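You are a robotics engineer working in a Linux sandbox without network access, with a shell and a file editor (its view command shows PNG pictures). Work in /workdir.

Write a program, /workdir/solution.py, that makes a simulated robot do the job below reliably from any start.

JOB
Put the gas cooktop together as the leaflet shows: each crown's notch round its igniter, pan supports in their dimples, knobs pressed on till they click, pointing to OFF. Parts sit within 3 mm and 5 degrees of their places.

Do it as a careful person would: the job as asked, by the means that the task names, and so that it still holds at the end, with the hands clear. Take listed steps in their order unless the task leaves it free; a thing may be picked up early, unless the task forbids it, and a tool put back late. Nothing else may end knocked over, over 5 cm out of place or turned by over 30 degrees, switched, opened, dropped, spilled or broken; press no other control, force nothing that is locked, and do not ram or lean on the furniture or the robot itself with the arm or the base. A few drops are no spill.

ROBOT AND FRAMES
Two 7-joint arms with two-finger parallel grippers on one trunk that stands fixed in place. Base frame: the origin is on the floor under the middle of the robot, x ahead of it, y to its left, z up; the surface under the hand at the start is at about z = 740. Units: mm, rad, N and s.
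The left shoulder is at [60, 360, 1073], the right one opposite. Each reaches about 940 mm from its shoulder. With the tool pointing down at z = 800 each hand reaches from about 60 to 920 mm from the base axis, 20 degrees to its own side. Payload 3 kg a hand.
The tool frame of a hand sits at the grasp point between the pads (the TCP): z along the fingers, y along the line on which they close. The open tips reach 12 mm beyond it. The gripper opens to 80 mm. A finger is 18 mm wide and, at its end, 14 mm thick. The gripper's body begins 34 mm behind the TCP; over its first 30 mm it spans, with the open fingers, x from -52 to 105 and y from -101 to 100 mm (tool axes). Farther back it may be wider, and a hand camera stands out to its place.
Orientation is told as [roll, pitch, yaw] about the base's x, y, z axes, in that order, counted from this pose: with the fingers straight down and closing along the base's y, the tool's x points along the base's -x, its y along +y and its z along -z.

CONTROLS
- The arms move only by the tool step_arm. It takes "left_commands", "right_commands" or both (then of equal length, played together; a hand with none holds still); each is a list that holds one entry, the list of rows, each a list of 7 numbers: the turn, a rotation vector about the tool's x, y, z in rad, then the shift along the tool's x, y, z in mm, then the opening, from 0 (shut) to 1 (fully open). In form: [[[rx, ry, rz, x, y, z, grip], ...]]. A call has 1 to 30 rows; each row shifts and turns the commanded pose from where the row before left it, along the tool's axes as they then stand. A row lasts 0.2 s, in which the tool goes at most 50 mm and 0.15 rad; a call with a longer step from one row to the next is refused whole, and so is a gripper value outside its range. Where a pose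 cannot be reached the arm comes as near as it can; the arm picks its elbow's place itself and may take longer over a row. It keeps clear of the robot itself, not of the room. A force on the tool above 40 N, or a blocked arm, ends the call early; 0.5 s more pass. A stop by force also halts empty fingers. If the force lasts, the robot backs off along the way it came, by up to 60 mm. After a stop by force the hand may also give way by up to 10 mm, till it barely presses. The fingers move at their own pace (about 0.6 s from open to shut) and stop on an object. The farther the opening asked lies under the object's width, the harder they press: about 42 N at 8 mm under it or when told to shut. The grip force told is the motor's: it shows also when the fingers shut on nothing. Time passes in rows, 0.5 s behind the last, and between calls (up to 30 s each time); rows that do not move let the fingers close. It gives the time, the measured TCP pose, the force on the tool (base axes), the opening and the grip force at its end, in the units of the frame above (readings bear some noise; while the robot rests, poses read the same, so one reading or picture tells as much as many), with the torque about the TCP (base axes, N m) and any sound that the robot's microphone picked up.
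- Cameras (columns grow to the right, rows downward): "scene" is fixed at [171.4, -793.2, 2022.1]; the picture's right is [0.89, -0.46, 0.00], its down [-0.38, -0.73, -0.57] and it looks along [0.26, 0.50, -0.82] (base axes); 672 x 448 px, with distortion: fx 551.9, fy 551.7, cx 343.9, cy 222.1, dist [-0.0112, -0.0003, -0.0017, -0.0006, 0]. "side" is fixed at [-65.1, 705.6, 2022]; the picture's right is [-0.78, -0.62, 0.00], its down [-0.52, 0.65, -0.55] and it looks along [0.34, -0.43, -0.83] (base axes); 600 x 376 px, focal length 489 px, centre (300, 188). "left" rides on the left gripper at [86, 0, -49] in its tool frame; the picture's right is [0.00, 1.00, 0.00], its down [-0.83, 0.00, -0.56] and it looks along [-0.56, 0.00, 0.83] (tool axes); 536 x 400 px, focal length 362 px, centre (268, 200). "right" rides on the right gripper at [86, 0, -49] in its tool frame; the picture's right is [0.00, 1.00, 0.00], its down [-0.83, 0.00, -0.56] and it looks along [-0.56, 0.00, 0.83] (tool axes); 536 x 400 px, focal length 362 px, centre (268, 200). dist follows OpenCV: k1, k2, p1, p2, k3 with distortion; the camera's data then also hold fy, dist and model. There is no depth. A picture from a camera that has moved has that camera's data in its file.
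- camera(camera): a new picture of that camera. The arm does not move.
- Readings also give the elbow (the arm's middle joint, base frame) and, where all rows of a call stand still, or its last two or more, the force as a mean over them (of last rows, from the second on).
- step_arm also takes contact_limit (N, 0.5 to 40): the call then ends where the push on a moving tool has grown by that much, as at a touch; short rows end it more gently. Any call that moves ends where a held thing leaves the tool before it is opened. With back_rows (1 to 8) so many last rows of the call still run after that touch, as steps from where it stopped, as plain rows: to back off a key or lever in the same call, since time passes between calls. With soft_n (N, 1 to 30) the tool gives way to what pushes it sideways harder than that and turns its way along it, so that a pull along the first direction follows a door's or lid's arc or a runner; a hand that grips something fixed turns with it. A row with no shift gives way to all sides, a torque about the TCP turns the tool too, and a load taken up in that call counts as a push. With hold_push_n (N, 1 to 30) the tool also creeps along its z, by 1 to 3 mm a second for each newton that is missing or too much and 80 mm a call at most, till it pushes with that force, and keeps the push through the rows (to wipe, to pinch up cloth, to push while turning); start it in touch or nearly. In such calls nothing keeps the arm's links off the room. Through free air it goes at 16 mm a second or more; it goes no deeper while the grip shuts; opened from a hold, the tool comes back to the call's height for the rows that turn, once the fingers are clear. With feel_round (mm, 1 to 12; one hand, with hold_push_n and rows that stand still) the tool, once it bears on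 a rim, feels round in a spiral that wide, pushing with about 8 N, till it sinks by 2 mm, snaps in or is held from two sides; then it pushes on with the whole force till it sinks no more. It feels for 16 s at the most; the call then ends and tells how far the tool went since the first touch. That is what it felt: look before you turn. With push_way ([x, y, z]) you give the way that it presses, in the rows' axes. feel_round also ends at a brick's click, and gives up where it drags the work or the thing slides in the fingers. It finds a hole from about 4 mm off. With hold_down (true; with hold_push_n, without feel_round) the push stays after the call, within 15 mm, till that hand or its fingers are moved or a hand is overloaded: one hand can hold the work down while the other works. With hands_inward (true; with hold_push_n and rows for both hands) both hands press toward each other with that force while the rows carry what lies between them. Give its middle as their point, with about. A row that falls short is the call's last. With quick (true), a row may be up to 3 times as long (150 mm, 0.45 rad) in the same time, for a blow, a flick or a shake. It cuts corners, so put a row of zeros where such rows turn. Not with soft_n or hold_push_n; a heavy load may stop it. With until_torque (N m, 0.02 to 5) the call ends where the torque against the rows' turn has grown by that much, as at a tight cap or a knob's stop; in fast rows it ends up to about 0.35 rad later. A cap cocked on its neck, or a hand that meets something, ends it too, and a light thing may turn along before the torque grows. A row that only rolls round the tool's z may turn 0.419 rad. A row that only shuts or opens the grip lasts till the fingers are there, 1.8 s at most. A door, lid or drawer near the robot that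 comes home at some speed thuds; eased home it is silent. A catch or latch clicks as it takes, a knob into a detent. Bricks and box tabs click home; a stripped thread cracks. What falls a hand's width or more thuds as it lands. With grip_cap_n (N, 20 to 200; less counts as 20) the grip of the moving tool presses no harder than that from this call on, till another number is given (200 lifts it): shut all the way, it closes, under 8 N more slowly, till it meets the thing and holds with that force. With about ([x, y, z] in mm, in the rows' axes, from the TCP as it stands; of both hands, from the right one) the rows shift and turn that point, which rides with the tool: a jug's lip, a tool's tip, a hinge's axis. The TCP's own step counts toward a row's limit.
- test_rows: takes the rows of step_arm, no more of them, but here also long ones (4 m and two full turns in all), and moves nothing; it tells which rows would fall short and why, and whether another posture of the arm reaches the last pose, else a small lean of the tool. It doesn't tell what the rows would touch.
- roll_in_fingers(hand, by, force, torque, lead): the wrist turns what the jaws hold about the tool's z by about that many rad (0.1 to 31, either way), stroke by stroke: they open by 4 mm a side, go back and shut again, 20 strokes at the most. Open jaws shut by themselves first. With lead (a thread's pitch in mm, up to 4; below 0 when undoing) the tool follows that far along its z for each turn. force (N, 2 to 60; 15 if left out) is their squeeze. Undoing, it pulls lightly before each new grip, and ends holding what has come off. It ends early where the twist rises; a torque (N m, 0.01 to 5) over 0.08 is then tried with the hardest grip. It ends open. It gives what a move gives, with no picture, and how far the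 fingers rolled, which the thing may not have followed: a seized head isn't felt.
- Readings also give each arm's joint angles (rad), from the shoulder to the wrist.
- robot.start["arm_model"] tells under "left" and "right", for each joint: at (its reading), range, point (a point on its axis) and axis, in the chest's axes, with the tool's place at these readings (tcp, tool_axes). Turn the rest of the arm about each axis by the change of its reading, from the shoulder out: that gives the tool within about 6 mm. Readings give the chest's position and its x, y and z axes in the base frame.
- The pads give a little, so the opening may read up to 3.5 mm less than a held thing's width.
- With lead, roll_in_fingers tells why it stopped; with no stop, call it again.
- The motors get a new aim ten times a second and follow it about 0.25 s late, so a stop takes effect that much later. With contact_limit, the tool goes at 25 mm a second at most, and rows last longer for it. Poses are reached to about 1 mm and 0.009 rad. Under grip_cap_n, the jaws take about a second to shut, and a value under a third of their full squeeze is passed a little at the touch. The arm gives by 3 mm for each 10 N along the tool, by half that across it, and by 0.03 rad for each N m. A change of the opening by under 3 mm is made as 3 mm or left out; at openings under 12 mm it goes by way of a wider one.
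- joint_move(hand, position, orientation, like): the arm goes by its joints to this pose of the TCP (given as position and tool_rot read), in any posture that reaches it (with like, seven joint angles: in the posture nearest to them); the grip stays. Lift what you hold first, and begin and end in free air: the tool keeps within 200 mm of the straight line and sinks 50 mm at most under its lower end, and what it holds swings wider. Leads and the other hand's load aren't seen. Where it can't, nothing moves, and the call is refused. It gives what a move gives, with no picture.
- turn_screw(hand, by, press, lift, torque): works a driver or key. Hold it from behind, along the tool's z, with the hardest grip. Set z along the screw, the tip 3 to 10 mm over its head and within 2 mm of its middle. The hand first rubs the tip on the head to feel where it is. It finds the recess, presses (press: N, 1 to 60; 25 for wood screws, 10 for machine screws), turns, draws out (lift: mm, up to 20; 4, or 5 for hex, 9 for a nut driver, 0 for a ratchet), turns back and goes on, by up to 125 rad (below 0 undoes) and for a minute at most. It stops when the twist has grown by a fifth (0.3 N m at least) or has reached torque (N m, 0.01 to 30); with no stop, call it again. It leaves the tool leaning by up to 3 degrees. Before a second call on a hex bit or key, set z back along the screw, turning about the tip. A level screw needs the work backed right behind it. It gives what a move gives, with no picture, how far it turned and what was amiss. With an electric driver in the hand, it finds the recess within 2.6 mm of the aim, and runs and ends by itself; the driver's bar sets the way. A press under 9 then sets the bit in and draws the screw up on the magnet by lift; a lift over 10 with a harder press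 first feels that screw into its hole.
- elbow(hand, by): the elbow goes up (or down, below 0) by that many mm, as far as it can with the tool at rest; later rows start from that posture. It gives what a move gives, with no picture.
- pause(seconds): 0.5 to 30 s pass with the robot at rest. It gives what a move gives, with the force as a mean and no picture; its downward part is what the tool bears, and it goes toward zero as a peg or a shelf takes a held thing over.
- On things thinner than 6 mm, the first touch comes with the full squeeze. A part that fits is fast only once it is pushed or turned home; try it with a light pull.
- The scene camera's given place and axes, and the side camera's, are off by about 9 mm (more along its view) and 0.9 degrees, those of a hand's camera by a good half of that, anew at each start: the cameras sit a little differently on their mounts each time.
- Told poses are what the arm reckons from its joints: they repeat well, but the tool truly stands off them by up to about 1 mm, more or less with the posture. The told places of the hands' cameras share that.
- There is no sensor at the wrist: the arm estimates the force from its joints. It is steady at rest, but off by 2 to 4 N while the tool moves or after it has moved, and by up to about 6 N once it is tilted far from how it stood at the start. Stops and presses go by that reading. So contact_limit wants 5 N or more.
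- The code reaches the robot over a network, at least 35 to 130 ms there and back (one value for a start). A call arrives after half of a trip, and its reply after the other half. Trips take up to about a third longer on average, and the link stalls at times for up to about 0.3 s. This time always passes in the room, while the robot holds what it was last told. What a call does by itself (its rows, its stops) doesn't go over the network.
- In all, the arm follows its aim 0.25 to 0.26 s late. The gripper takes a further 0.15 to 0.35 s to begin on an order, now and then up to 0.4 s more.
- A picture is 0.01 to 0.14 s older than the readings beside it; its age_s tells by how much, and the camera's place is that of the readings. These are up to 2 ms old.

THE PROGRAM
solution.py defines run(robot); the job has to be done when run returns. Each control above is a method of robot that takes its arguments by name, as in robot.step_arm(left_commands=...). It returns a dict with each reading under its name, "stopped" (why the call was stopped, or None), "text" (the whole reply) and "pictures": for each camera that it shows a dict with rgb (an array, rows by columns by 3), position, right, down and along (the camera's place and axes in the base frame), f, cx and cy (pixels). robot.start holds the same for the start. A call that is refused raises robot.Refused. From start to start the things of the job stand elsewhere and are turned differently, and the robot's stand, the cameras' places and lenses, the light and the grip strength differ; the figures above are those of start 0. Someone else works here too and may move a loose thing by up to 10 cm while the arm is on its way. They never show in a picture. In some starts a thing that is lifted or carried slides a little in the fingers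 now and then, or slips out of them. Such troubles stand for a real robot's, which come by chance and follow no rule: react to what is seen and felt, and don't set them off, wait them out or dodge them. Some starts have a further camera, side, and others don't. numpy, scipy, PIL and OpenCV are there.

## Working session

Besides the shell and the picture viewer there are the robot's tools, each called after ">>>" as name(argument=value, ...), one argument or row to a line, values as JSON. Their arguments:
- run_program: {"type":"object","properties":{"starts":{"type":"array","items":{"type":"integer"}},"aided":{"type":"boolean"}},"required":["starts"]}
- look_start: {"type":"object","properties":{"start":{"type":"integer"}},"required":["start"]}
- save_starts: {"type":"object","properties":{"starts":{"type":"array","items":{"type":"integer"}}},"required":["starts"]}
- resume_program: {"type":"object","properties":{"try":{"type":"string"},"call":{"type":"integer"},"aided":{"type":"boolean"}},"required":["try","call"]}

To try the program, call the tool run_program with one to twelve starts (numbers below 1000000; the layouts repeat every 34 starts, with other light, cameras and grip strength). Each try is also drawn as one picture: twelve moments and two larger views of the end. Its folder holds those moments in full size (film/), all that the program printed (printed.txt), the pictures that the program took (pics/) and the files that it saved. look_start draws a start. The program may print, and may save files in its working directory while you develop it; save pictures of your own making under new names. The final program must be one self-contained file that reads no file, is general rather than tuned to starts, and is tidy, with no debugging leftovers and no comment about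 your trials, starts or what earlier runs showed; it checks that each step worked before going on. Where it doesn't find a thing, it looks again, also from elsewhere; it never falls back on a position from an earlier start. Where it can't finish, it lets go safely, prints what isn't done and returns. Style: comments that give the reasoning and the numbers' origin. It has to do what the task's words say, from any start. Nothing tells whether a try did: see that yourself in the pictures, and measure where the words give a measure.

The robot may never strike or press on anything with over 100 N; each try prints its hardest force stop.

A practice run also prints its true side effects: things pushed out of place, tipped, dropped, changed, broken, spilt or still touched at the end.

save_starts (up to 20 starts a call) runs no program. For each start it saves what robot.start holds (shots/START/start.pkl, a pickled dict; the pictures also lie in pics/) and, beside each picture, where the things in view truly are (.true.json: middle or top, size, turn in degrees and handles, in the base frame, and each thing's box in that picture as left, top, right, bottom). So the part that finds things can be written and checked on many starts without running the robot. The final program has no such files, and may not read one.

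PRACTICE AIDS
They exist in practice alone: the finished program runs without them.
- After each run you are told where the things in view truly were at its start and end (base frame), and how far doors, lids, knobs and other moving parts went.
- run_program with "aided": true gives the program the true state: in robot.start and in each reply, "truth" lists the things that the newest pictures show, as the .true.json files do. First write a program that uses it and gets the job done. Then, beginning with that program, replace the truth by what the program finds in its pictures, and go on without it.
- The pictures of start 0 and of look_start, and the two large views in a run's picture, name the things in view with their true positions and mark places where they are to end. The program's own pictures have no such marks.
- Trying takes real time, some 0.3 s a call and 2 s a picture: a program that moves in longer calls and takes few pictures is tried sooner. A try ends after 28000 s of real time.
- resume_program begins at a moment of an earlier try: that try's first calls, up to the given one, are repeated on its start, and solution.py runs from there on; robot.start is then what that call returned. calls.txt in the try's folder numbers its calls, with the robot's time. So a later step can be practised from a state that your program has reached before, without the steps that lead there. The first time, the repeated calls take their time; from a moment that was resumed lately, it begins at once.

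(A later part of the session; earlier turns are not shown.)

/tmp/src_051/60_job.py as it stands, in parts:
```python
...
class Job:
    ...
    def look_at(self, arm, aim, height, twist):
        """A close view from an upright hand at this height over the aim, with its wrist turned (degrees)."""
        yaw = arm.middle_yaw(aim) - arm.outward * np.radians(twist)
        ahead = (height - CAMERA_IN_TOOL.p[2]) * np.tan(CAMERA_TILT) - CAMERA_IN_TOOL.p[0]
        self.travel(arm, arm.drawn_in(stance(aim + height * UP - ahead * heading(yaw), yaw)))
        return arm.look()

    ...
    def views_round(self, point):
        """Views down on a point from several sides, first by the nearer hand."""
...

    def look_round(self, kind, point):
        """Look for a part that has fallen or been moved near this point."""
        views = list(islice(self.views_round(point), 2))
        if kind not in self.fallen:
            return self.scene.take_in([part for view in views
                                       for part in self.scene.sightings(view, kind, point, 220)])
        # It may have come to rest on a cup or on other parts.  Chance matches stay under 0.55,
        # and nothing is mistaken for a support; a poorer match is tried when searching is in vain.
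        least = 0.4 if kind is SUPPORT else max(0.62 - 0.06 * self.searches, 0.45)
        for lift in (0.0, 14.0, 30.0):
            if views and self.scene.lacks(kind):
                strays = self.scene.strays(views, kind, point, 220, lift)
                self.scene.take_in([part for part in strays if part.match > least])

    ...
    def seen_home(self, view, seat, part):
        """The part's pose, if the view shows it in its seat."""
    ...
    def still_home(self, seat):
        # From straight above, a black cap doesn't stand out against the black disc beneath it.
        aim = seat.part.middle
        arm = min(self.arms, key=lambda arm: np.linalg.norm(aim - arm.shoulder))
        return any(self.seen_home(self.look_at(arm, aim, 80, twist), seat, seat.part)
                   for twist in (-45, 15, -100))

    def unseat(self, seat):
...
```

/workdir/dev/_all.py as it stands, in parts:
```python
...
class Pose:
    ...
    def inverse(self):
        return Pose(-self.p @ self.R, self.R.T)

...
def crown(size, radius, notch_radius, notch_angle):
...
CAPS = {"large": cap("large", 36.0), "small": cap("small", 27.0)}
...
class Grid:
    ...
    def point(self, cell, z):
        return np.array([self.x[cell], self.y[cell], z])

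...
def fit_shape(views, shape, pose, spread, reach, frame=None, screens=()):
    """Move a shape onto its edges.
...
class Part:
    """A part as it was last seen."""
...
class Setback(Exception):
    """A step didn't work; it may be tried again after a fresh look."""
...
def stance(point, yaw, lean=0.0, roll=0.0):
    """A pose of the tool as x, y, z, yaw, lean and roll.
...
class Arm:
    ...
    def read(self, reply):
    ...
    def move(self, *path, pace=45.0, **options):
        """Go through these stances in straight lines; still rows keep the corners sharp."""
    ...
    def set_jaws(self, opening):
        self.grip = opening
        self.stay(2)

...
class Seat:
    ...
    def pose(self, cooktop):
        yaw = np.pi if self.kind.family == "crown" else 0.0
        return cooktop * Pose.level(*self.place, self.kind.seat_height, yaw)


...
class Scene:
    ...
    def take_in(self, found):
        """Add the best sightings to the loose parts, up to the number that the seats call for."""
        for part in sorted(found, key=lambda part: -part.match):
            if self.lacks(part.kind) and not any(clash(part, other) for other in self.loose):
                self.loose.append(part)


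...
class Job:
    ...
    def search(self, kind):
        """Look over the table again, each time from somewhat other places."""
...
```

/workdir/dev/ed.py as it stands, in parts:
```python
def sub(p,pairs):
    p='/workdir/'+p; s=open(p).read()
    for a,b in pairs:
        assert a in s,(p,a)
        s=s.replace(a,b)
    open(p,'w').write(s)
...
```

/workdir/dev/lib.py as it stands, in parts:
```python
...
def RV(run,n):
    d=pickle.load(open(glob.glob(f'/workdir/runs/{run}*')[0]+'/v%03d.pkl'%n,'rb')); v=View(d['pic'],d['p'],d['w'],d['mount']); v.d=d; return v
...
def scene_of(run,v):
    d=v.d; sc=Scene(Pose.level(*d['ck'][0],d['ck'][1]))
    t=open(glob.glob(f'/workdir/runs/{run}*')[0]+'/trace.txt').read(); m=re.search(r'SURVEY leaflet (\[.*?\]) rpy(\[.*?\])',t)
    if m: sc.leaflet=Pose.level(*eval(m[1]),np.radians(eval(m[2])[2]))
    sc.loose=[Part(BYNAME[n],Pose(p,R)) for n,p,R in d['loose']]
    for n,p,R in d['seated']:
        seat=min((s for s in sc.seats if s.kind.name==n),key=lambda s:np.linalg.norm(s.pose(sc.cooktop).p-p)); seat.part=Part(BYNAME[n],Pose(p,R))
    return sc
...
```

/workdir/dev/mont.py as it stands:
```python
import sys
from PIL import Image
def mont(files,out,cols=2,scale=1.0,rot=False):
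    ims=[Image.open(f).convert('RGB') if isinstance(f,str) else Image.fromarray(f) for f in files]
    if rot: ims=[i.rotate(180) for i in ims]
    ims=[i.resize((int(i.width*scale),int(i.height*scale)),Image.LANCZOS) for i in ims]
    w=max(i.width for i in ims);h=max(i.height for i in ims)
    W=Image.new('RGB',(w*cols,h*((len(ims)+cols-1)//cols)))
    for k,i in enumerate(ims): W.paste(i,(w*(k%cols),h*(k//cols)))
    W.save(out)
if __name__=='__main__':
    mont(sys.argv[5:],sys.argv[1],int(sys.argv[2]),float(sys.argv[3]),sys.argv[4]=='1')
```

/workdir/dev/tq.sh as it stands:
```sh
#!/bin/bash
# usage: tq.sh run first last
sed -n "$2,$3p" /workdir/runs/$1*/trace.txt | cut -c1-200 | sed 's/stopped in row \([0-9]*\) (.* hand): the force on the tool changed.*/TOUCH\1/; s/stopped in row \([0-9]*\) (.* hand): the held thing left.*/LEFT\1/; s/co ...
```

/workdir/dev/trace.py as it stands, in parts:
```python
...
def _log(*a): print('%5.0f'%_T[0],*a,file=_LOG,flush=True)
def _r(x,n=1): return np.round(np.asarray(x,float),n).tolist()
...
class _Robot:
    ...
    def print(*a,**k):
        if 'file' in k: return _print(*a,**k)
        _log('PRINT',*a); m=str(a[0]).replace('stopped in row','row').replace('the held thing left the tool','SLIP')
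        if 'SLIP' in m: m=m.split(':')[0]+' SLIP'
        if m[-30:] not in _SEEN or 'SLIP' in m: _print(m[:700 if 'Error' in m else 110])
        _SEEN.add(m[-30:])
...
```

```bash
cd /workdir && bash dev/tq.sh 051_start388 107 138; echo ...; bash dev/tq.sh 051_start388 255 296
```

```text
 123 TOOK small crown right c5.6 [658.7,-231.6,760.5] [89.2,0,0] direct
 128 #96 line_up r 19 [554.8,14.5,839.3] [0,0.1,170.1] f [-0.9,0.7,1.3] w 50.8 e [312,-311,1275] q [0,0.7,0.7,1.9] 
 128 LOOK v028 line_up
 128 fit check_hold m0.93 n196 d [-0.9,-0.1,-0.4] rpy[0,0.1,-0.1] -> [553.6,14.5,818.5] -179.8
 128 hold [-1.2,0.2,20.8] part [553.6,14.5,818.5] rpy[0,0,-179.8] []
 128 fit plate_in m1.00 n143 d [-0.3,0.4,0.2] rpy[0,0,0] -> [555,15.1,790.2] 0
 129 #98 line_up r 3 [556.3,15.3,834.4] [0,0.1,170.1] f [0.1,-0.6,1.4] w 50.8 e [314,-310,1272] q [0,0.7,0.7,1.9] 
 129 LOOK v029 line_up
 129 fit check_hold m0.94 n196 d [0.1,0,0] rpy[0,0,0] -> [555.2,15.2,813.7] -179.9
 129 hold [-1.1,0.3,20.7] part [555.2,15.2,813.7] rpy[0.1,0.1,-179.9] []
 129 fit plate_in m1.00 n138 d [-0.1,0.3,0.3] rpy[0,0,0] -> [555.2,15,790.3] 0
 130 #100 line_up r 3 [556.3,15.2,834.4] [0,0.1,169.6] f [-0.5,0.9,2] w 50.8 e [314,-309,1272] q [0,0.7,0.7,1.9] 
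 133 #101 put_home r 9 {'cl': 6} [556.7,15,816.1] [0,0.1,170.1] f [-2.4,-0.2,1.5] w 50.8 e [321,-307,1262] q [0,0.7,0.7,1.9] 
 135 #102 put_home r 8 {'cl': 6} [556.6,15.4,813.5] [0,0.1,170.1] f [-1.7,0,2.4] w 50.8 e [322,-306,1261] q [0,0.7,0.7,1.9] stopped in row 8 (right hand): the forc
 136 #103 let_go r 2 [556.6,15.4,813.5] [0,0.1,170.1] f [-1.8,0,2.3] w 66.7 e [322,-306,1261] q [0,0.7,0.7,1.9] 
 138 #104 let_go r 6 [556.2,14.7,868.1] [0,0.1,170.1] f [0.3,-0.2,1.3] w 66.7 e [301,-315,1289] q [0,0.6,0.7,1.9] 
 138 LOOK v030 inspect
 138 fit plate_in m0.95 n155 d [-0.4,0.1,-0.2] rpy[0,0,0] -> [555,14.8,789.8] 0
 138 fit seen_home m0.80 n347 d [0.5,-0.1,0] rpy[-0.1,0.3,-4.8] -> [555.5,14.6,792.9] 175.2
 139 #106 inspect r 3 [556,14.9,908.1] [0,0.1,170.1] f [0.5,0.7,1.9] w 66.7 e [285,-320,1306] q [-0.1,0.6,0.8,1.9] 
 139 LOOK v031 inspect
 139 fit plate_in m0.91 n186 d [-0.8,0.3,0] rpy[0,0,0] -> [554.6,15,790] 0
 139 fit seen_home m0.83 n276 d [0.7,-0.2,0] rpy[-0.2,0.2,-4.6] -> [555.2,14.8,793] 175.4
 141 #108 ELBOW r 0 [555.9,15.1,908.2] [0,0.1,170.1] f [-0.6,-0.5,0.7] w 66.7 e [252,-276,1323] by 51 [0.2,0.5,0.4,1.9,-0.3,0.8,-2.2] 
 145 #110 views_round r 19 [538.8,-60.3,1031.2] [0.2,14.3,37.1] f [-0.4,0.5,1.8] w 66.7 e [194,-285,1361] q [0.4,0.2,0.1,1.8] 
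 147 #111 views_round r 2 [538.9,-60.2,1031.2] [0.2,14.4,37.2] f [-0.3,0.5,1.7] w 79.7 e [194,-285,1361] q [0.4,0.2,0.1,1.8] 
 147 LOOK v032 views_round
 148 #114 views_round r 5 [529,58.2,1017.2] [-0.4,26,36.8] f [-0.3,0.5,-0.3] w 79.7 e [260,-210,1283] q [0.6,0.6,0.2,1.3] 
 149 #115 views_round r 2 [529,58.1,1017.3] [-0.3,26,36.8] f [-0.3,0.4,-0.3] w 79.7 e [260,-210,1283] q [0.6,0.6,0.2,1.3] 
 149 LOOK v033 views_round
 149 ROUND small crown [555,15,808] [([555.6,15.1,807.9],1,0.78)] []
 149 PRINT small crown: the small crown doesn't sit right
...
 264 #205 close_on r 3 {'cl': 8} [749.2,-436.5,755.6] [0,-0.5,19.9] f [-1.3,-1.3,2.5] w 69.7 e [358,-374,1207] q [0,0.9,-0.1,1.6] 
 266 #206 clasp r 2 [749.2,-436.6,755.6] [0,-0.5,19.9] f [-1.5,-1.2,2.6] w 52.9 e [358,-374,1207] q [0,0.9,-0.1,1.6] 
 266 TOOK small cap right c2.4 [748.7,-436.8,755.5] [20,0,0] direct
 272 #208 line_up r 23 [555.6,15,844.7] [0,-0.4,39.9] f [-0.9,0,0.1] w 52.1 e [248,-225,1304] q [0.6,0.5,0,2] 
 272 LOOK v056 line_up
 272 fit check_hold m0.61 n66 d [0.5,0.4,0.5] rpy[-0.1,0.2,0] -> [555.9,15.2,829.6] 20
 272 hold [-0.2,0,15.1] part [555.9,15.2,829.6] rpy[-0.1,0.4,20] []
 272 fit plate_in m1.00 n154 d [-0.7,0.3,0.1] rpy[0,0,0] -> [554.6,15,790.1] -0.1
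 274 #210 line_up r 3 [554.4,14.7,839.9] [0,-0.4,39.9] f [-0.4,0,1.2] w 52.1 e [249,-224,1302] q [0.6,0.5,0,2] 
 276 #211 put_home r 7 {'cl': 6} [554.8,14.9,829.6] [0,-0.8,39.9] f [0.2,0.3,5] w 52.1 e [253,-221,1297] q [0.6,0.6,0,2] 
 277 #212 put_home r 10 {'cl': 6} [554.8,14.8,829.6] [0,-0.9,39.8] f [-0.1,-0.3,3.2] w 52.1 e [253,-221,1297] q [0.6,0.6,0,2] stopped in row 4 (right hand): the fo
 277 PRINT small cap: the small cap doesn't go in
 278 #213 empty_hands r 3 [554.8,14.9,829.6] [0,-0.9,39.8] f [-0.6,-0.5,2.7] w 52.1 e [253,-221,1297] q [0.6,0.6,0,2] 
 287 #215 set_aside r 23 [710.6,-429.8,784.8] [0,-0.9,-10] f [-0.6,-1.4,0.6] w 52.1 e [333,-354,1252] q [0.1,0.7,-0.2,1.8] 
 291 #216 put_down r 13 {'cl': 6} [710.5,-430.2,759.1] [0.1,-0.9,-10] f [-0.9,-0.5,1] w 52.1 e [343,-355,1236] q [0.1,0.8,-0.2,1.8] 
 292 #217 put_down r 9 {'cl': 6} [710.7,-430.2,759] [0,-0.9,-10] f [-1.2,-0.4,1.8] w 52.1 e [343,-355,1236] q [0.1,0.8,-0.2,1.8] stopped in row 4 (right hand): the
 293 #218 let_go r 2 [710.8,-430.2,759.1] [0,-0.9,-10] f [-1,-0.3,2.1] w 69.1 e [343,-355,1236] q [0.1,0.8,-0.2,1.8] 
 295 #219 let_go r 6 [710.4,-430.1,813.8] [0,-0.9,-10] f [-0.9,0.1,2.2] w 69.1 e [322,-354,1268] q [0.1,0.7,-0.2,1.8] 
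 297 #221 take r 3 [710.9,-430.6,825.6] [0.1,0,-10.1] f [-2.3,0.7,0.9] w 69.1 e [319,-355,1272] q [0.1,0.7,-0.2,1.8] 
 298 #222 take r 2 [710.9,-430.6,825.5] [0.1,0,-10.1] f [-2.3,0.6,0.8] w 69.1 e [319,-355,1272] q [0.1,0.7,-0.2,1.8] 
 298 LOOK v057 watch
 298 fit refit m0.72 n146 d [-1,0.4,0] rpy[0,0,0] -> [710.1,-429.9,740] -30
 298 fit refit m0.51 n141 d [2.6,-0.2,0] rpy[0,0,0] -> [713.7,-430.6,751] 30
 299 #224 close_on r 3 [710.4,-429.5,825.5] [-0.2,0.1,-9.7] f [-0.8,-0.2,1.9] w 69.1 e [319,-354,1272] q [0.1,0.7,-0.2,1.8] 
 302 #225 close_on r 12 {'cl': 8} [710.6,-429.2,777.3] [-0.2,0.2,-10.2] f [-0.6,-1.6,1.3] w 69.1 e [337,-355,1246] q [0.1,0.8,-0.2,1.8] 
 302 LOOK v058 close_on
 302 fit refit m0.70 n193 d [0.3,-0.1,0] rpy[0,0,0] -> [710.3,-430,740] -30
 304 #227 close_on r 7 {'cl': 8} [710,-430.5,755.8] [0.3,-0.1,-10.2] f [-1.1,-0.5,2.4] w 69.1 e [345,-357,1233] q [0.1,0.8,-0.2,1.8] 
 304 LOOK v059 close_on
 304 fit refit m0.54 n140 d [0.2,-0.2,0] rpy[0,0,0] -> [710.5,-430.2,740] -30
 306 #229 clasp r 2 [709.9,-430.4,755.8] [0.3,-0.1,-9.9] f [0.7,-0.7,2] w 52.4 e [345,-358,1233] q [0.1,0.8,-0.2,1.8] 
 306 TOOK small cap right c2.4 [710.1,-429.9,755.5] [-10,0,0] direct
 312 #231 line_up r 22 [554.9,14.7,844.7] [-0.2,0,39.9] f [-1.4,-1,0.9] w 42.4 e [248,-226,1304] q [0.6,0.5,0,1.9] LEFT22
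 312 PRINT small cap: the right arm was stopped: LEFT22
 313 #232 empty_hands r 3 [554.9,14.7,844.8] [-0.2,-0.1,40] f [-1.4,-0.6,2.2] w 0 e [248,-226,1304] q [0.6,0.5,0,1.9] 
 316 #234 views_round r 8 [538,-61.2,1031.5] [-0.1,14.4,36.8] f [-0.4,-0.4,0.6] w 0 e [190,-280,1362] q [0.5,0.2,0,1.8] 
 317 #235 views_round r 2 [537.9,-61.1,1031.3] [-0.1,14.4,36.8] f [-0.3,-0.4,0.6] w 79.9 e [190,-280,1362] q [0.5,0.2,0,1.8] 
 317 LOOK v060 views_round
 319 #238 views_round r 5 [528.4,58,1017.7] [-0.1,26.3,37.5] f [-1,0.5,1.4] w 79.9 e [254,-203,1283] q [0.6,0.6,0.1,1.3] 
 320 #239 views_round r 2 [528.3,57.8,1017.6] [-0.1,26.3,37.5] f [-1.4,0,1.9] w 79.9 e [254,-203,1283] q [0.6,0.6,0.1,1.3] 
 320 LOOK v061 views_round
 320 ROUND small cap [555,15,845] [] []
```

```bash
cd /workdir && cat > dev/t_cap.py <<'EOF'
from lib import *
from multiprocessing import Pool
def one(run):
    out=[]
    t=open(f'/workdir/runs/{run}/trace.txt').read().split('\n')
    last=None
    for l in t:
        m=re.search(r'LOOK v(\d+) (\w+)',l)
        if m: last=(int(m[1]),m[2])
        m=re.search(r'SEATED (large|small) (crown|cap)',l)
        if m:
            v=RV(run,last[0]); sc=scene_of(run,v); kind=CAPS[m[1]]
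            seat=[s for s in sc.seats if s.kind is kind][0]; home=seat.pose(sc.cooktop)
            f=fit_shape([v],kind.shape,home,(3,3,2,.05,.05,0),4)
            e=home.inverse()*f.pose
            out.append((m[2],m[1],run,last[0],round(f.match,2),f.count,np.round(e.p,1).tolist(),round(np.degrees(e.tilt),1)))
    return out
runs=[os.path.basename(r) for p in('039','047','049','051') for r in sorted(glob.glob(f'/workdir/runs/{p}_*'))]
with Pool(8) as p: res=sum(p.map(one,runs),[])
for fam in('crown','cap'):
    r=sorted([x for x in res if x[0]==fam],key=lambda x:x[4])
    print(fam,len(r),np.percentile([x[4] for x in r],[0,5,25,50,75,95,100]))
    for x in (r[-8:] if fam=='crown' else r[:8]): print('  ',x)
EOF
cd dev && python t_cap.py
```

```text
crown 96 [0.15   0.2175 0.28   0.37   0.4625 0.56   0.69  ]
   ('crown', 'large', '039_start241', 22, np.float64(0.54), 199, [1.1, -0.2, -8.0], np.float64(0.7))
   ('crown', 'small', '039_start305', 29, np.float64(0.54), 164, [4.5, 4.4, -10.3], np.float64(5.5))
   ('crown', 'small', '049_start374', 28, np.float64(0.56), 153, [4.6, 3.7, -10.6], np.float64(5.5))
   ('crown', 'large', '051_start384', 22, np.float64(0.56), 200, [0.6, -0.3, -7.7], np.float64(0.9))
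   ('crown', 'small', '047_start321', 28, np.float64(0.57), 149, [3.4, 4.9, -10.6], np.float64(5.6))
   ('crown', 'small', '049_start381', 32, np.float64(0.57), 151, [3.0, 1.3, -8.1], np.float64(6.5))
   ('crown', 'small', '039_start285', 29, np.float64(0.59), 146, [4.8, 3.5, -11.2], np.float64(5.5))
   ('crown', 'small', '039_start287', 27, np.float64(0.69), 143, [3.7, 4.1, -11.2], np.float64(5.8))
cap 96 [0.71 0.73 0.77 0.81 0.84 0.88 0.91]
   ('cap', 'large', '049_start382', 33, np.float64(0.71), 200, [-0.3, 0.3, 0.1], np.float64(0.1))
   ('cap', 'large', '051_start388', 52, np.float64(0.71), 199, [-0.7, 0.0, 0.3], np.float64(0.0))
   ('cap', 'large', '051_start391', 36, np.float64(0.71), 200, [-0.1, -0.2, -0.0], np.float64(0.3))
   ('cap', 'large', '047_start353', 32, np.float64(0.72), 200, [-0.2, 0.9, 0.3], np.float64(0.1))
   ('cap', 'large', '039_start289', 36, np.float64(0.73), 200, [-0.2, 0.1, 0.1], np.float64(0.1))
   ('cap', 'large', '047_start360', 35, np.float64(0.73), 199, [1.4, 1.2, 0.1], np.float64(0.0))
   ('cap', 'small', '047_start360', 40, np.float64(0.73), 150, [1.2, 0.6, -0.2], np.float64(0.2))
   ('cap', 'small', '047_start356', 39, np.float64(0.74), 150, [-0.2, 0.3, -0.4], np.float64(0.3))
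```

```bash
cd /workdir && bash dev/tq.sh 051_start388 446 476; grep -n "class Part" -A32 src/30_find.py; grep -n "CAL\|SURVEY" -A0 runs/051_start388/trace.txt; sed -n '/SURVEY/,+11p' runs/051_start388/trace.txt | cut -c1-150
```

```text
 653 LOOK v111 views_round
 653 ROUND small cap [532,176,804] [([554.9,15,817],1,0.74)] []
 665 #429 take l 8 [554.6,15.5,894.8] [-0.1,0.2,-30.1] f [-1.4,1.7,0.7] w 79.9 e [237,269,1332] q [0.4,0.4,0.2,2] 
 667 #430 take l 2 [554.6,15.4,894.8] [-0.1,0.2,-30.1] f [-1.4,1.7,0.6] w 69.1 e [237,269,1332] q [0.4,0.4,0.2,2] 
 667 LOOK v112 watch
 667 fit refit m0.63 n139 d [0.2,0.1,0] rpy[0,0,0] -> [555.1,15.2,809.5] -0.1
 667 fit refit m0.42 n134 d [3.8,-1.1,0] rpy[0,0,0] -> [558.8,13.7,820.7] 0.1
 668 #432 close_on l 3 [555.1,15.1,894.8] [0.1,-0.1,-30.1] f [-1.4,-0.5,-0.7] w 69.1 e [237,268,1332] q [0.4,0.4,0.2,2] 
 671 #433 close_on l 12 {'cl': 8} [555.4,14.9,846.6] [0.1,-0.1,-30.1] f [-1.6,0.4,-0.4] w 69.1 e [258,258,1312] q [0.4,0.5,0.2,2] 
 671 LOOK v113 close_on
 671 fit refit m0.53 n180 d [0.8,-0.7,0] rpy[0,0,0] -> [556,14.5,809.5] -0.1
 673 #435 close_on l 7 {'cl': 8} [555.5,15.3,825.6] [0.1,-0.1,-30.1] f [-2.3,-0.6,0.9] w 69.1 e [267,253,1302] q [0.4,0.5,0.2,2] 
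 673 LOOK v114 close_on
 673 fit refit m0.66 n130 d [-0.5,1.1,0] rpy[0,0,0] -> [555.5,15.6,809.5] -0.1
 675 #437 clasp l 2 [555,14.6,825.9] [0.2,-0.1,-30.1] f [-1.5,0,0] w 52.9 e [267,253,1302] q [0.4,0.5,0.2,2] 
 675 TOOK small cap left c2.9 [555.1,15,825] [-30.1,0,0] direct
 677 #439 line_up l 5 [555.7,14.5,846.1] [-0.2,-0.3,-30.1] f [-2.2,0.2,-1.9] w 52.9 e [259,258,1311] q [0.4,0.5,0.2,2] 
 677 LOOK v115 line_up
 677 fit check_hold m0.94 n65 d [-0.4,0.6,0.6] rpy[0.2,0.4,0] -> [555.2,15,830.3] 0
 677 hold [0.7,0.3,15.8] part [555.2,15,830.3] rpy[0.2,0.8,0] []
 677 fit plate_in m1.00 n140 d [-0.5,0.1,0.4] rpy[0,0,0] -> [554.8,14.8,790.4] 0
 678 #441 line_up l 3 [555.3,14.9,839.9] [-0.3,-0.7,-30.1] f [-1.7,0.6,-1.2] w 52.9 e [261,257,1309] q [0.4,0.5,0.2,2] 
 680 #442 put_home l 7 {'cl': 6} [555.3,15.1,829.1] [0.2,-1.3,-30.1] f [-0.7,0.2,-0.6] w 52.9 e [264,254,1305] q [0.4,0.5,0.2,2] 
 682 #443 put_home l 8 {'cl': 6} [554.9,13.6,825.6] [0.1,-1.3,-30.1] f [-1,1.2,1.8] w 52.9 e [266,253,1303] q [0.4,0.5,0.2,2] stopped in row 7 (left hand): the force
 684 #444 let_go l 2 [554.8,13.6,825.6] [0.1,-1.3,-30.1] f [-1.2,1.2,1.7] w 68.9 e [266,253,1303] q [0.4,0.5,0.2,2] 
 686 #445 let_go l 6 [554.6,13.5,880.9] [0.1,-1.3,-30.1] f [-1.4,0.1,-0.8] w 68.9 e [241,266,1328] q [0.4,0.4,0.2,2] 
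 686 LOOK v116 inspect
 686 fit plate_in m0.98 n164 d [-0.2,0.1,0.3] rpy[0,0,0] -> [555.1,14.8,790.3] 0
 686 fit seen_home m0.75 n152 d [-0.6,-0.6,0] rpy[0,0.1,0] -> [554.5,14.1,810.3] 0
 686 SEATED small cap []
 689 #448 take l 14 [487.1,436.8,855.8] [0.1,0.1,8.7] f [-1,-0.6,-0.4] w 68.9 e [172,376,1379] q [-0.1,0.1,-0.1,2.6] 
53:class Part:
54-    """A part as it was last seen."""
55-    kind: Kind
56-    pose: Pose
57-    match: float = 1.0
58-    found_again: bool = False   # it was missed, and a new look has shown it in the same place
59-
60-    @property
61-    def middle(self):
62-        return self.pose(self.kind.middle)
63-
64-    @property
65-    def foot(self):
66-        """The point under its middle that is level with its lowest corner."""
67-        return np.r_[self.middle[:2], self.pose(self.kind.corners)[:, 2].min()]
68-
69-    @property
70-    def upright(self):
71-        return self.pose.tilt < np.radians(4)
72-
73-
74-def has_colour(view, kind, pose, mask):
75-    """Whether the part stands out from what is round it as its kind does.
76-
77-    Against the table a cap or knob is darker by about 1, a seal redder by 0.6, and a crown is
78-    neither; glare lightens the black parts' tops in places.
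79-    """
80-    top = lathe([(share * kind.top_radius, kind.height) for share in (0.7, 0.85)], sides=24)
81-    inside = view.tones_at(pose(top), mask)
82-    outside = view.tones_at(pose(lathe([(kind.radius + 7, kind.height / 2)])), mask)
83-    if np.isnan(inside).all() or np.isnan(outside).all():
84-        return False
85-    dark, red, _ = np.nanpercentile(inside, 30, axis=0) - np.nanmedian(outside, axis=0)
23:   30 CAL right [3.3, 0.3, 4.3] [0.0065, 0.0009, -0.0052] [555.0, 15.3, 790.0] rpy[0.0, 0.0, 0.0]
--
41:   57 CAL left [-2.6, -6.9, -2.1] [-0.0012, 0.0093, -0.0049] [555.3, 14.7, 790.0] rpy[0.0, 0.0, -0.0]
42:   57 SURVEY leaflet [765.5, 27.3, 740.0] rpy[-0.0, -0.0, -1.9] 
   57 SURVEY leaflet [765.5, 27.3, 740.0] rpy[-0.0, -0.0, -1.9] 
      small cap [749.0, -437.0] 0 m1.00 
      spindle seal [769.0, -368.0] -0 m1.00 
      spindle seal [723.0, -279.0] 0 m1.00 
      large cap [733.0, 621.0] 0 m1.00 
      pan support [467.0, -326.0] -0 m0.97 
      knob [649.0, -382.0] -72 m0.97 
      pan support [525.0, 442.0] 9 m0.94 
      small crown [659.0, -232.0] 98 m0.93 
      large crown [732.0, 377.0] -42 m0.90 
      knob [885.0, -235.0] -108 m0.88
   74  #59 take l 17  [665.9, 302.3, 881.6] [-0.2, 0.1, -8.0] f [0.0, -1.0, -0.3] w 79.9 e [266.0, 338.0, 1325.0] q [0.1, 0.4, -0.0, 2.0]  
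```

```bash
cd /workdir && sed -n 86,175p src/30_find.py
```

```text
    if kind.family == "seal":
        return red > 0.25
    return red < 0.15 and (dark > -0.55 if kind.family == "crown" else dark < -0.3)


def circle_spots(view, kind, grid, z, mask, least):
    """Where the circle of a part's top shows at height z.

    A perfect circle scores 1.57, a straight edge or a corner under 0.8.
    """
    laid, shown = grid.lay_out(view, view.tones, z, mask)
    along_x, along_y = np.gradient(laid, axis=(0, 1))
    # Twice the edges' angle, as a complex number; the wood's grain stays under 0.025 a cell.
    doubled = ((along_x + 1j * along_y) ** 2).sum(axis=2)
    doubled /= (along_x ** 2 + along_y ** 2).sum(axis=2) + 0.025 ** 2
    x, y = grid.offsets(kind.top_radius + grid.cell)
    ring = grid.ring(kind.top_radius - grid.cell, kind.top_radius + grid.cell) * np.exp(2j * np.arctan2(y, x))
    score = mean_under(ring.real, doubled.real, shown) + mean_under(ring.imag, doubled.imag, shown)
    return [grid.point(cell, z) for cell in grid.peaks(score, least, kind.radius, 8)]


def colour_spots(view, kind, grid, z, mask):
    """Where a patch of a part's size and colour shows: red, dark, or bluer than the wood."""
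    tone = view.tones @ {"seal": (0, 1, 0), "crown": (0, 0, 2)}.get(kind.family, (-0.7, 0, 0))
    laid, shown = grid.lay_out(view, np.float32(tone), z, mask)
    contrast = (mean_under(grid.ring(0, 0.8 * kind.radius), laid, shown)
                - mean_under(grid.ring(kind.radius + 3, kind.radius + 12), laid, shown))
    return [grid.point(cell, z) for cell in grid.peaks(contrast, 0.2, kind.radius, 8)]


def square_spots(view, grid, level, mask, least):
    """The poses in which the thin dark square of a pan support's frame shows."""
    laid, shown = grid.lay_out(view, view.tones[..., 0], level + 18, mask)
    thin = np.minimum(cv2.morphologyEx(laid, cv2.MORPH_BLACKHAT, np.uint8(grid.ring(0, 12))), 0.6)
    x, y = grid.offsets(SUPPORT.radius)
    yaws = np.radians(np.arange(0, 90, 3))
    scores = []
    for yaw in yaws:
        out = np.maximum(np.abs(x * np.cos(yaw) + y * np.sin(yaw)), np.abs(y * np.cos(yaw) - x * np.sin(yaw)))
        scores.append(mean_under(np.abs(out - FOOT_SPAN) < 3, thin, shown))
    scores = np.nan_to_num(scores)
    return [Pose.level(*grid.point(cell, level), yaws[scores[:, cell[0], cell[1]].argmax()])
            for cell in grid.peaks(scores.max(axis=0), least, 80, 4)]


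def grid_for(view, kind, middle, reach, finest=0.8):
    """Cells of about a pixel; a support's 6 mm bars still show in coarser ones."""
    cell = 2.5 if kind is SUPPORT else max(view.scale_at(middle), finest)
    return Grid.around(middle, reach + kind.radius, cell)


def rated(kind, fit, views, masks):
    """A sighting, which counts for less if only some of the part shows."""
    corners = fit.pose(kind.corners)
    share = max(view.shows(view.project(corners), mask).mean() for view, mask in zip(views, masks))
    return Part(kind, fit.pose, fit.match * share ** 0.5)


def find_upright(view, kind, middle, reach, screens):
    """Parts of a kind that stand on the level of this point, within reach of it."""
    mask, grid, level = view.open_except(screens), grid_for(view, kind, middle, reach), middle[2]
    if kind is SUPPORT:
        poses = square_spots(view, grid, level, mask, 0.25)
    else:
        spots = circle_spots(view, kind, grid, level + kind.height, mask, 0.85)
        poses = [Pose.level(*spot[:2], level) for spot in spots]
        poses = [pose for pose in poses if has_colour(view, kind, pose, mask)]
    found = []
    for pose in poses:
        # From afar the level may seem a mm or two off, which mustn't stay in the pose.
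        spread = (5, 5, 1, 0, 0, 0.05 * (kind is SUPPORT))
        fit = fit_shape([view], kind.shape, pose, spread, 4.5, screens=screens)
        sight = fit.pose(kind.middle) - view.camera.p
        fit.pose = fit.pose.shifted(sight * (level - fit.pose.p[2]) / sight[2])
        found.append(rated(kind, fit, [view], [mask]))
    return [part for part in found if part.match > 0.5]


def attitudes(kind):
    """How a part may have come to rest: level either way up, propped on something, or on its side."""
    # For each tilt (degrees), the number of directions in which it is tried.
    tilts = {0: 1, 10: 6, 20: 8} if kind is SUPPORT else {0: 1, 180: 1, 25: 6, 155: 6, 60: 8, 120: 8, 90: 12}
    return [turn(np.radians(tilt) * heading(2 * np.pi * k / count))
            for tilt, count in tilts.items() for k in range(count)]


def find_fallen(views, kind, middle, reach, screens, free):
    """Parts of a kind that lie any way up on about the level of this point, where free(point) holds.

    Only on the table and on the plate is a level part's height known.
```

```bash
cd /workdir && cat dev/ed.py && python - <<'EOF'
import sys; sys.path.insert(0,'dev')
from ed import sub
sub('src/60_job.py',[
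('''    def look_round(self, kind, point):
        """Look for a part that has fallen or been moved near this point."""
        views = list(islice(self.views_round(point), 2))
''','''    def views_aslant(self, aim):
        """Close views of a burner.  From straight above, a black cap doesn't stand out against its disc."""
        arm = min(self.arms, key=lambda arm: np.linalg.norm(aim - arm.shoulder))
        return (self.look_at(arm, aim, 80, twist) for twist in (-45, 15, -100))

    def cap_on_crown(self, kind, point):
        """The cap that was lost round this point, if it has dropped onto its own crown."""
        seat, = (seat for seat in self.scene.seats if seat.kind is kind)
        home = Part(kind, seat.pose(self.scene.cooktop))
        if seat.below.part and np.linalg.norm((home.middle - point)[:2]) < 50:
            with suppress(NoWay):
                for view in self.views_aslant(home.middle):
                    fit = fit_shape([view], kind.shape, home.pose, (3, 3, 2, 0.05, 0.05, 0), 4)
                    # A cap matches by 0.7 or more; on a bare crown the fit sinks by 7 mm or more.
                    if fit.match > 0.6 and fit.pose.p[2] > home.pose.p[2] - 3:
                        return Part(kind, fit.pose, fit.match)
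        return None

    def look_round(self, kind, point):
        """Look for a part that has fallen or been moved near this point."""
        dropped = kind.family == "cap" and self.cap_on_crown(kind, point)
        if dropped:
            return self.scene.take_in([dropped])
        views = list(islice(self.views_round(point), 2))
'''),
('''        # From straight above, a black cap doesn't stand out against the black disc beneath it.
        aim = seat.part.middle
        arm = min(self.arms, key=lambda arm: np.linalg.norm(aim - arm.shoulder))
        return any(self.seen_home(self.look_at(arm, aim, 80, twist), seat, seat.part)
                   for twist in (-45, 15, -100))
''','''        return any(self.seen_home(view, seat, seat.part) for view in self.views_aslant(seat.part.middle))
'''),
])
EOF
cat > dev/exp8.py <<'EOF'
# drops each cap on purpose once: small one over its seat, large one checks a bare crown first
_lu=Job.line_up; _DONE=set()
def _line_up(self,arm,seat):
    at=_lu(self,arm,seat)
    if seat.kind.family=='cap' and seat not in _DONE:
        _DONE.add(seat)
        off=np.random.default_rng(int(self.scene.cooktop.p[0]*7)+len(_DONE)).uniform(-1,1,2)*(1.5,1.5)*(1 if len(_DONE)==1 else 3)
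        arm.move(arm.at+stance((*off,4),0)); arm.set_jaws(70); arm.set_jaws(0)
        _log('INJECT',seat.name,_r(off))
        raise Setback('dropped on purpose')
    return at
Job.line_up=_line_up
_fill=Job.fill
def fill(self,seat):
    if seat.kind.family=='cap' and (seat,1) not in _DONE2:
        _DONE2.add((seat,1))
        _log('BARE',seat.name,self.cap_on_crown(seat.kind,seat.pose(self.scene.cooktop).p))
    return _fill(self,seat)
_DONE2=set()
Job.fill=fill
_sio=seats_in_order
def _survey2(self,_s=Job.survey):
    _s(self); self.scene.seats=self.scene.seats[:4]; self.scene.loose=self.scene.loose
    self.scene.empty_seats=lambda kind,_e=self.scene.empty_seats: _e(kind)
Job.survey=_survey2
EOF
python dev/build.py dev/trace.py dev/exp8.py
```

```text
def sub(p,pairs):
    p='/workdir/'+p; s=open(p).read()
    for a,b in pairs:
        assert a in s,(p,a)
        s=s.replace(a,b)
    open(p,'w').write(s)
def cut(p,start,end,new):
    p='/workdir/'+p; s=open(p).read(); i=s.index(start); j=s.index(end,i) if end else len(s)
    open(p,'w').write(s[:i]+new+s[j:])
2162 lines
```

>>> run_program(
  starts=[384,385,386,387,389,390],
)

```text
start 384: the program ran to its end; ended at 297 s after 218 calls; force stops 0; side effects: none; picture: runs/052_start384/film.png
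truly, at the start (base frame, mm): large burner crown middle [662.0, 314.0, 751.0], turned 174.0 degrees; large burner cap middle [680.0, 493.0, 746.0], turned 66.0 degrees; pan support middle [421.0, 536.0, 762.0], turned 169.0 degrees; spindle seal middle [651.0, -27.0, 744.0], turned -108.0 degrees; small burner crown middle [540.0, -265.0, 751.0], turned 108.0 degrees; small burner cap middle [666.0, -244.0, 746.0], turned 45.0 degrees; pan support middle [377.0, -392.0, 762.0], turned 96.0 degrees; spindle seal middle [547.0, -333.0, 744.0], turned 176.0 degrees; cooktop knob middle [516.0, -493.0, 753.0], turned 20.0 degrees; cooktop knob middle [762.0, -268.0, 753.0], turned 28.0 degrees; leaflet middle [801.0, 33.0, 873.0], turned -96.0 degrees
truly, at the end (base frame, mm): large burner crown middle [455.0, 210.0, 804.0], turned -90.0 degrees; large burner cap middle [455.0, 210.0, 816.0], turned 26.0 degrees; pan support middle [421.0, 536.0, 762.0], turned 169.0 degrees; spindle seal middle [651.0, -27.0, 744.0], turned -108.0 degrees; small burner crown middle [455.0, 15.0, 804.0], turned -90.0 degrees; small burner cap middle [455.0, 15.0, 816.0], turned 7.0 degrees; pan support middle [377.0, -392.0, 762.0], turned 96.0 degrees; spindle seal middle [547.0, -333.0, 744.0], turned 176.0 degrees; cooktop knob middle [516.0, -493.0, 753.0], turned 20.0 degrees; cooktop knob middle [762.0, -268.0, 753.0], turned 28.0 degrees
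large cap: dropped on purpose
small cap: dropped on purpose
The cooktop is put together.
time 297 real 237 cpu 23 calls 218 pics 54

start 385: the program ran to its end; ended at 286 s after 214 calls; force stops 0; side effects: none; picture: runs/052_start385/film.png
truly, at the start (base frame, mm): large burner crown middle [821.0, 325.0, 751.0], turned -160.0 degrees; large burner cap middle [661.0, 498.0, 746.0], turned 173.0 degrees; pan support middle [443.0, 468.0, 762.0], turned 88.0 degrees; spindle seal middle [688.0, -475.0, 744.0], turned 9.0 degrees; small burner crown middle [466.0, -270.0, 751.0], turned 26.0 degrees; small burner cap middle [808.0, -247.0, 746.0], turned -92.0 degrees; pan support middle [419.0, -429.0, 762.0], turned -100.0 degrees; spindle seal middle [612.0, -333.0, 744.0], turned -102.0 degrees; cooktop knob middle [605.0, -479.0, 753.0], turned 97.0 degrees; cooktop knob middle [903.0, -290.0, 753.0], turned 144.0 degrees; leaflet middle [784.0, 39.0, 873.0], turned -93.0 degrees
truly, at the end (base frame, mm): large burner crown middle [506.0, 161.0, 804.0], turned -89.0 degrees; large burner cap middle [505.0, 160.0, 816.0], turned 133.0 degrees; pan support middle [443.0, 468.0, 762.0], turned 88.0 degrees; spindle seal middle [688.0, -475.0, 744.0], turned 9.0 degrees; small burner crown middle [505.0, -35.0, 804.0], turned -91.0 degrees; small burner cap middle [505.0, -35.0, 816.0], turned -138.0 degrees; pan support middle [419.0, -429.0, 762.0], turned -100.0 degrees; spindle seal middle [612.0, -333.0, 744.0], turned -102.0 degrees; cooktop knob middle [605.0, -479.0, 753.0], turned 97.0 degrees; cooktop knob middle [903.0, -290.0, 753.0], turned 144.0 degrees
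large cap: dropped on purpose
small cap: dropped on purpose
The cooktop is put together.
time 286 real 222 cpu 22 calls 214 pics 54

start 386: the program ran to its end; ended at 294 s after 215 calls; force stops 0; side effects: none; picture: runs/052_start386/film.png
truly, at the start (base frame, mm): large burner crown middle [759.0, 323.0, 751.0], turned 1.0 degrees; large burner cap middle [637.0, 377.0, 746.0], turned -31.0 degrees; pan support middle [467.0, 337.0, 762.0], turned -98.0 degrees; spindle seal middle [900.0, -362.0, 744.0], turned -110.0 degrees; small burner crown middle [684.0, -342.0, 751.0], turned -131.0 degrees; small burner cap middle [564.0, -579.0, 746.0], turned -162.0 degrees; pan support middle [488.0, -433.0, 762.0], turned 176.0 degrees; spindle seal middle [787.0, -482.0, 744.0], turned 103.0 degrees; cooktop knob middle [668.0, -542.0, 753.0], turned 38.0 degrees; cooktop knob middle [775.0, -418.0, 753.0], turned -15.0 degrees; leaflet middle [917.0, -71.0, 873.0], turned -81.0 degrees
truly, at the end (base frame, mm): large burner crown middle [556.0, 110.0, 804.0], turned -90.0 degrees; large burner cap middle [555.0, 111.0, 816.0], turned -51.0 degrees; pan support middle [467.0, 337.0, 762.0], turned -98.0 degrees; spindle seal middle [900.0, -362.0, 744.0], turned -110.0 degrees; small burner crown middle [556.0, -85.0, 804.0], turned -89.0 degrees; small burner cap middle [555.0, -85.0, 816.0], turned -78.0 degrees; pan support middle [488.0, -433.0, 762.0], turned 176.0 degrees; spindle seal middle [787.0, -482.0, 744.0], turned 103.0 degrees; cooktop knob middle [668.0, -542.0, 753.0], turned 38.0 degrees; cooktop knob middle [775.0, -418.0, 753.0], turned -15.0 degrees
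large cap: dropped on purpose
small cap: dropped on purpose
The cooktop is put together.
time 294 real 226 cpu 22 calls 215 pics 55

start 387: the program ran to its end; ended at 305 s after 217 calls; force stops 0; side effects: none; picture: runs/052_start387/film.png
truly, at the start (base frame, mm): large burner crown middle [368.0, 451.0, 751.0], turned 44.0 degrees; large burner cap middle [586.0, 582.0, 746.0], turned -13.0 degrees; pan support middle [428.0, 616.0, 762.0], turned -89.0 degrees; spindle seal middle [715.0, -259.0, 744.0], turned 16.0 degrees; small burner crown middle [685.0, -417.0, 751.0], turned -126.0 degrees; small burner cap middle [546.0, -361.0, 746.0], turned 14.0 degrees; pan support middle [301.0, -273.0, 762.0], turned -113.0 degrees; spindle seal middle [531.0, -250.0, 744.0], turned 64.0 degrees; cooktop knob middle [596.0, -142.0, 753.0], turned 164.0 degrees; cooktop knob middle [496.0, -193.0, 753.0], turned -72.0 degrees; leaflet middle [721.0, 141.0, 873.0], turned -97.0 degrees
truly, at the end (base frame, mm): large burner crown middle [406.0, 260.0, 804.0], turned -90.0 degrees; large burner cap middle [405.0, 260.0, 816.0], turned -53.0 degrees; pan support middle [428.0, 616.0, 762.0], turned -89.0 degrees; spindle seal middle [715.0, -259.0, 744.0], turned 16.0 degrees; small burner crown middle [406.0, 65.0, 804.0], turned -88.0 degrees; small burner cap middle [405.0, 65.0, 816.0], turned 75.0 degrees; pan support middle [301.0, -273.0, 762.0], turned -113.0 degrees; spindle seal middle [531.0, -250.0, 744.0], turned 64.0 degrees; cooktop knob middle [596.0, -142.0, 753.0], turned 164.0 degrees; cooktop knob middle [496.0, -193.0, 753.0], turned -72.0 degrees
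large cap: dropped on purpose
small cap: dropped on purpose
The cooktop is put together.
time 305 real 233 cpu 22 calls 217 pics 55

start 389: the program ran to its end; ended at 307 s after 230 calls; force stops 0; side effects: none; picture: runs/052_start389/film.png
truly, at the start (base frame, mm): large burner crown middle [647.0, 507.0, 751.0], turned 85.0 degrees; large burner cap middle [498.0, 568.0, 746.0], turned -113.0 degrees; pan support middle [312.0, 560.0, 762.0], turned -174.0 degrees; spindle seal middle [780.0, -120.0, 744.0], turned 35.0 degrees; small burner crown middle [602.0, -456.0, 751.0], turned -159.0 degrees; small burner cap middle [464.0, -406.0, 746.0], turned 93.0 degrees; pan support middle [311.0, -259.0, 762.0], turned -102.0 degrees; spindle seal middle [550.0, -224.0, 744.0], turned 121.0 degrees; cooktop knob middle [524.0, -319.0, 753.0], turned 120.0 degrees; cooktop knob middle [640.0, -113.0, 753.0], turned 7.0 degrees; leaflet middle [768.0, 176.0, 873.0], turned -77.0 degrees
truly, at the end (base frame, mm): large burner crown middle [405.0, 260.0, 804.0], turned -91.0 degrees; large burner cap middle [405.0, 260.0, 816.0], turned -155.0 degrees; pan support middle [312.0, 560.0, 762.0], turned -174.0 degrees; spindle seal middle [780.0, -120.0, 744.0], turned 35.0 degrees; small burner crown middle [406.0, 65.0, 804.0], turned -90.0 degrees; small burner cap middle [444.0, -220.0, 746.0], turned 97.0 degrees; pan support middle [311.0, -259.0, 762.0], turned -102.0 degrees; spindle seal middle [550.0, -224.0, 744.0], turned 121.0 degrees; cooktop knob middle [524.0, -319.0, 753.0], turned 120.0 degrees; cooktop knob middle [640.0, -113.0, 753.0], turned 7.0 degrees
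large crown SLIP
large cap SLIP
large cap: dropped on purpose
small cap SLIP
^^^^^^^^^^^^^^^^^^^^^^^^^^^^^^^^^^^^^^
  File "solution.py", line 1992, in persist
    if step(*arguments) is not False:
       ~~~~^^^^^^^^^^^^
  File "solution.py", line 2155, in fill
    return _fill(self,seat)
  File "solution.py", line 2002, in fill
    grip = self.take(self.choose(seat), seat)
                     ~~~~~~~~~~~^^^^^^
  File "solution.py", line 1668, in choose
    if self.make_room(part, seat):
       ~~~~~~~~~~~~~~^^^^^^^^^^^^
  File "solution.py", line 1679, in make_room
    neighbours = [(other, scene.empty_seats(other.kind)[0]) for other in scene.loose if other is not part]
                          ~~~~~~~~~~~~~~~~~~~~~~~~~~~~~^^^
IndexError: list index out of range

time 307 real 252 cpu 39 calls 230 pics 58

start 390: the program ran to its end; ended at 293 s after 217 calls; force stops 0; side effects: none; picture: runs/052_start390/film.png
truly, at the start (base frame, mm): large burner crown middle [636.0, 282.0, 751.0], turned 25.0 degrees; large burner cap middle [743.0, 237.0, 746.0], turned -98.0 degrees; pan support middle [423.0, 279.0, 762.0], turned 180.0 degrees; spindle seal middle [856.0, -476.0, 744.0], turned -158.0 degrees; small burner crown middle [645.0, -396.0, 751.0], turned -34.0 degrees; small burner cap middle [624.0, -521.0, 746.0], turned 123.0 degrees; pan support middle [445.0, -536.0, 762.0], turned 106.0 degrees; spindle seal middle [721.0, -598.0, 744.0], turned 20.0 degrees; cooktop knob middle [845.0, -561.0, 753.0], turned -54.0 degrees; cooktop knob middle [359.0, -378.0, 753.0], turned -130.0 degrees
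truly, at the end (base frame, mm): large burner crown middle [506.0, 60.0, 804.0], turned -90.0 degrees; large burner cap middle [505.0, 60.0, 816.0], turned -38.0 degrees; pan support middle [423.0, 279.0, 762.0], turned 180.0 degrees; spindle seal middle [856.0, -476.0, 744.0], turned -158.0 degrees; small burner crown middle [506.0, -135.0, 804.0], turned -90.0 degrees; small burner cap middle [505.0, -135.0, 816.0], turned 163.0 degrees; pan support middle [445.0, -536.0, 762.0], turned 106.0 degrees; spindle seal middle [721.0, -598.0, 744.0], turned 20.0 degrees; cooktop knob middle [845.0, -561.0, 753.0], turned -54.0 degrees; cooktop knob middle [359.0, -378.0, 753.0], turned -130.0 degrees
large cap: dropped on purpose
small cap: dropped on purpose
The cooktop is put together.
time 293 real 222 cpu 21 calls 217 pics 55
```

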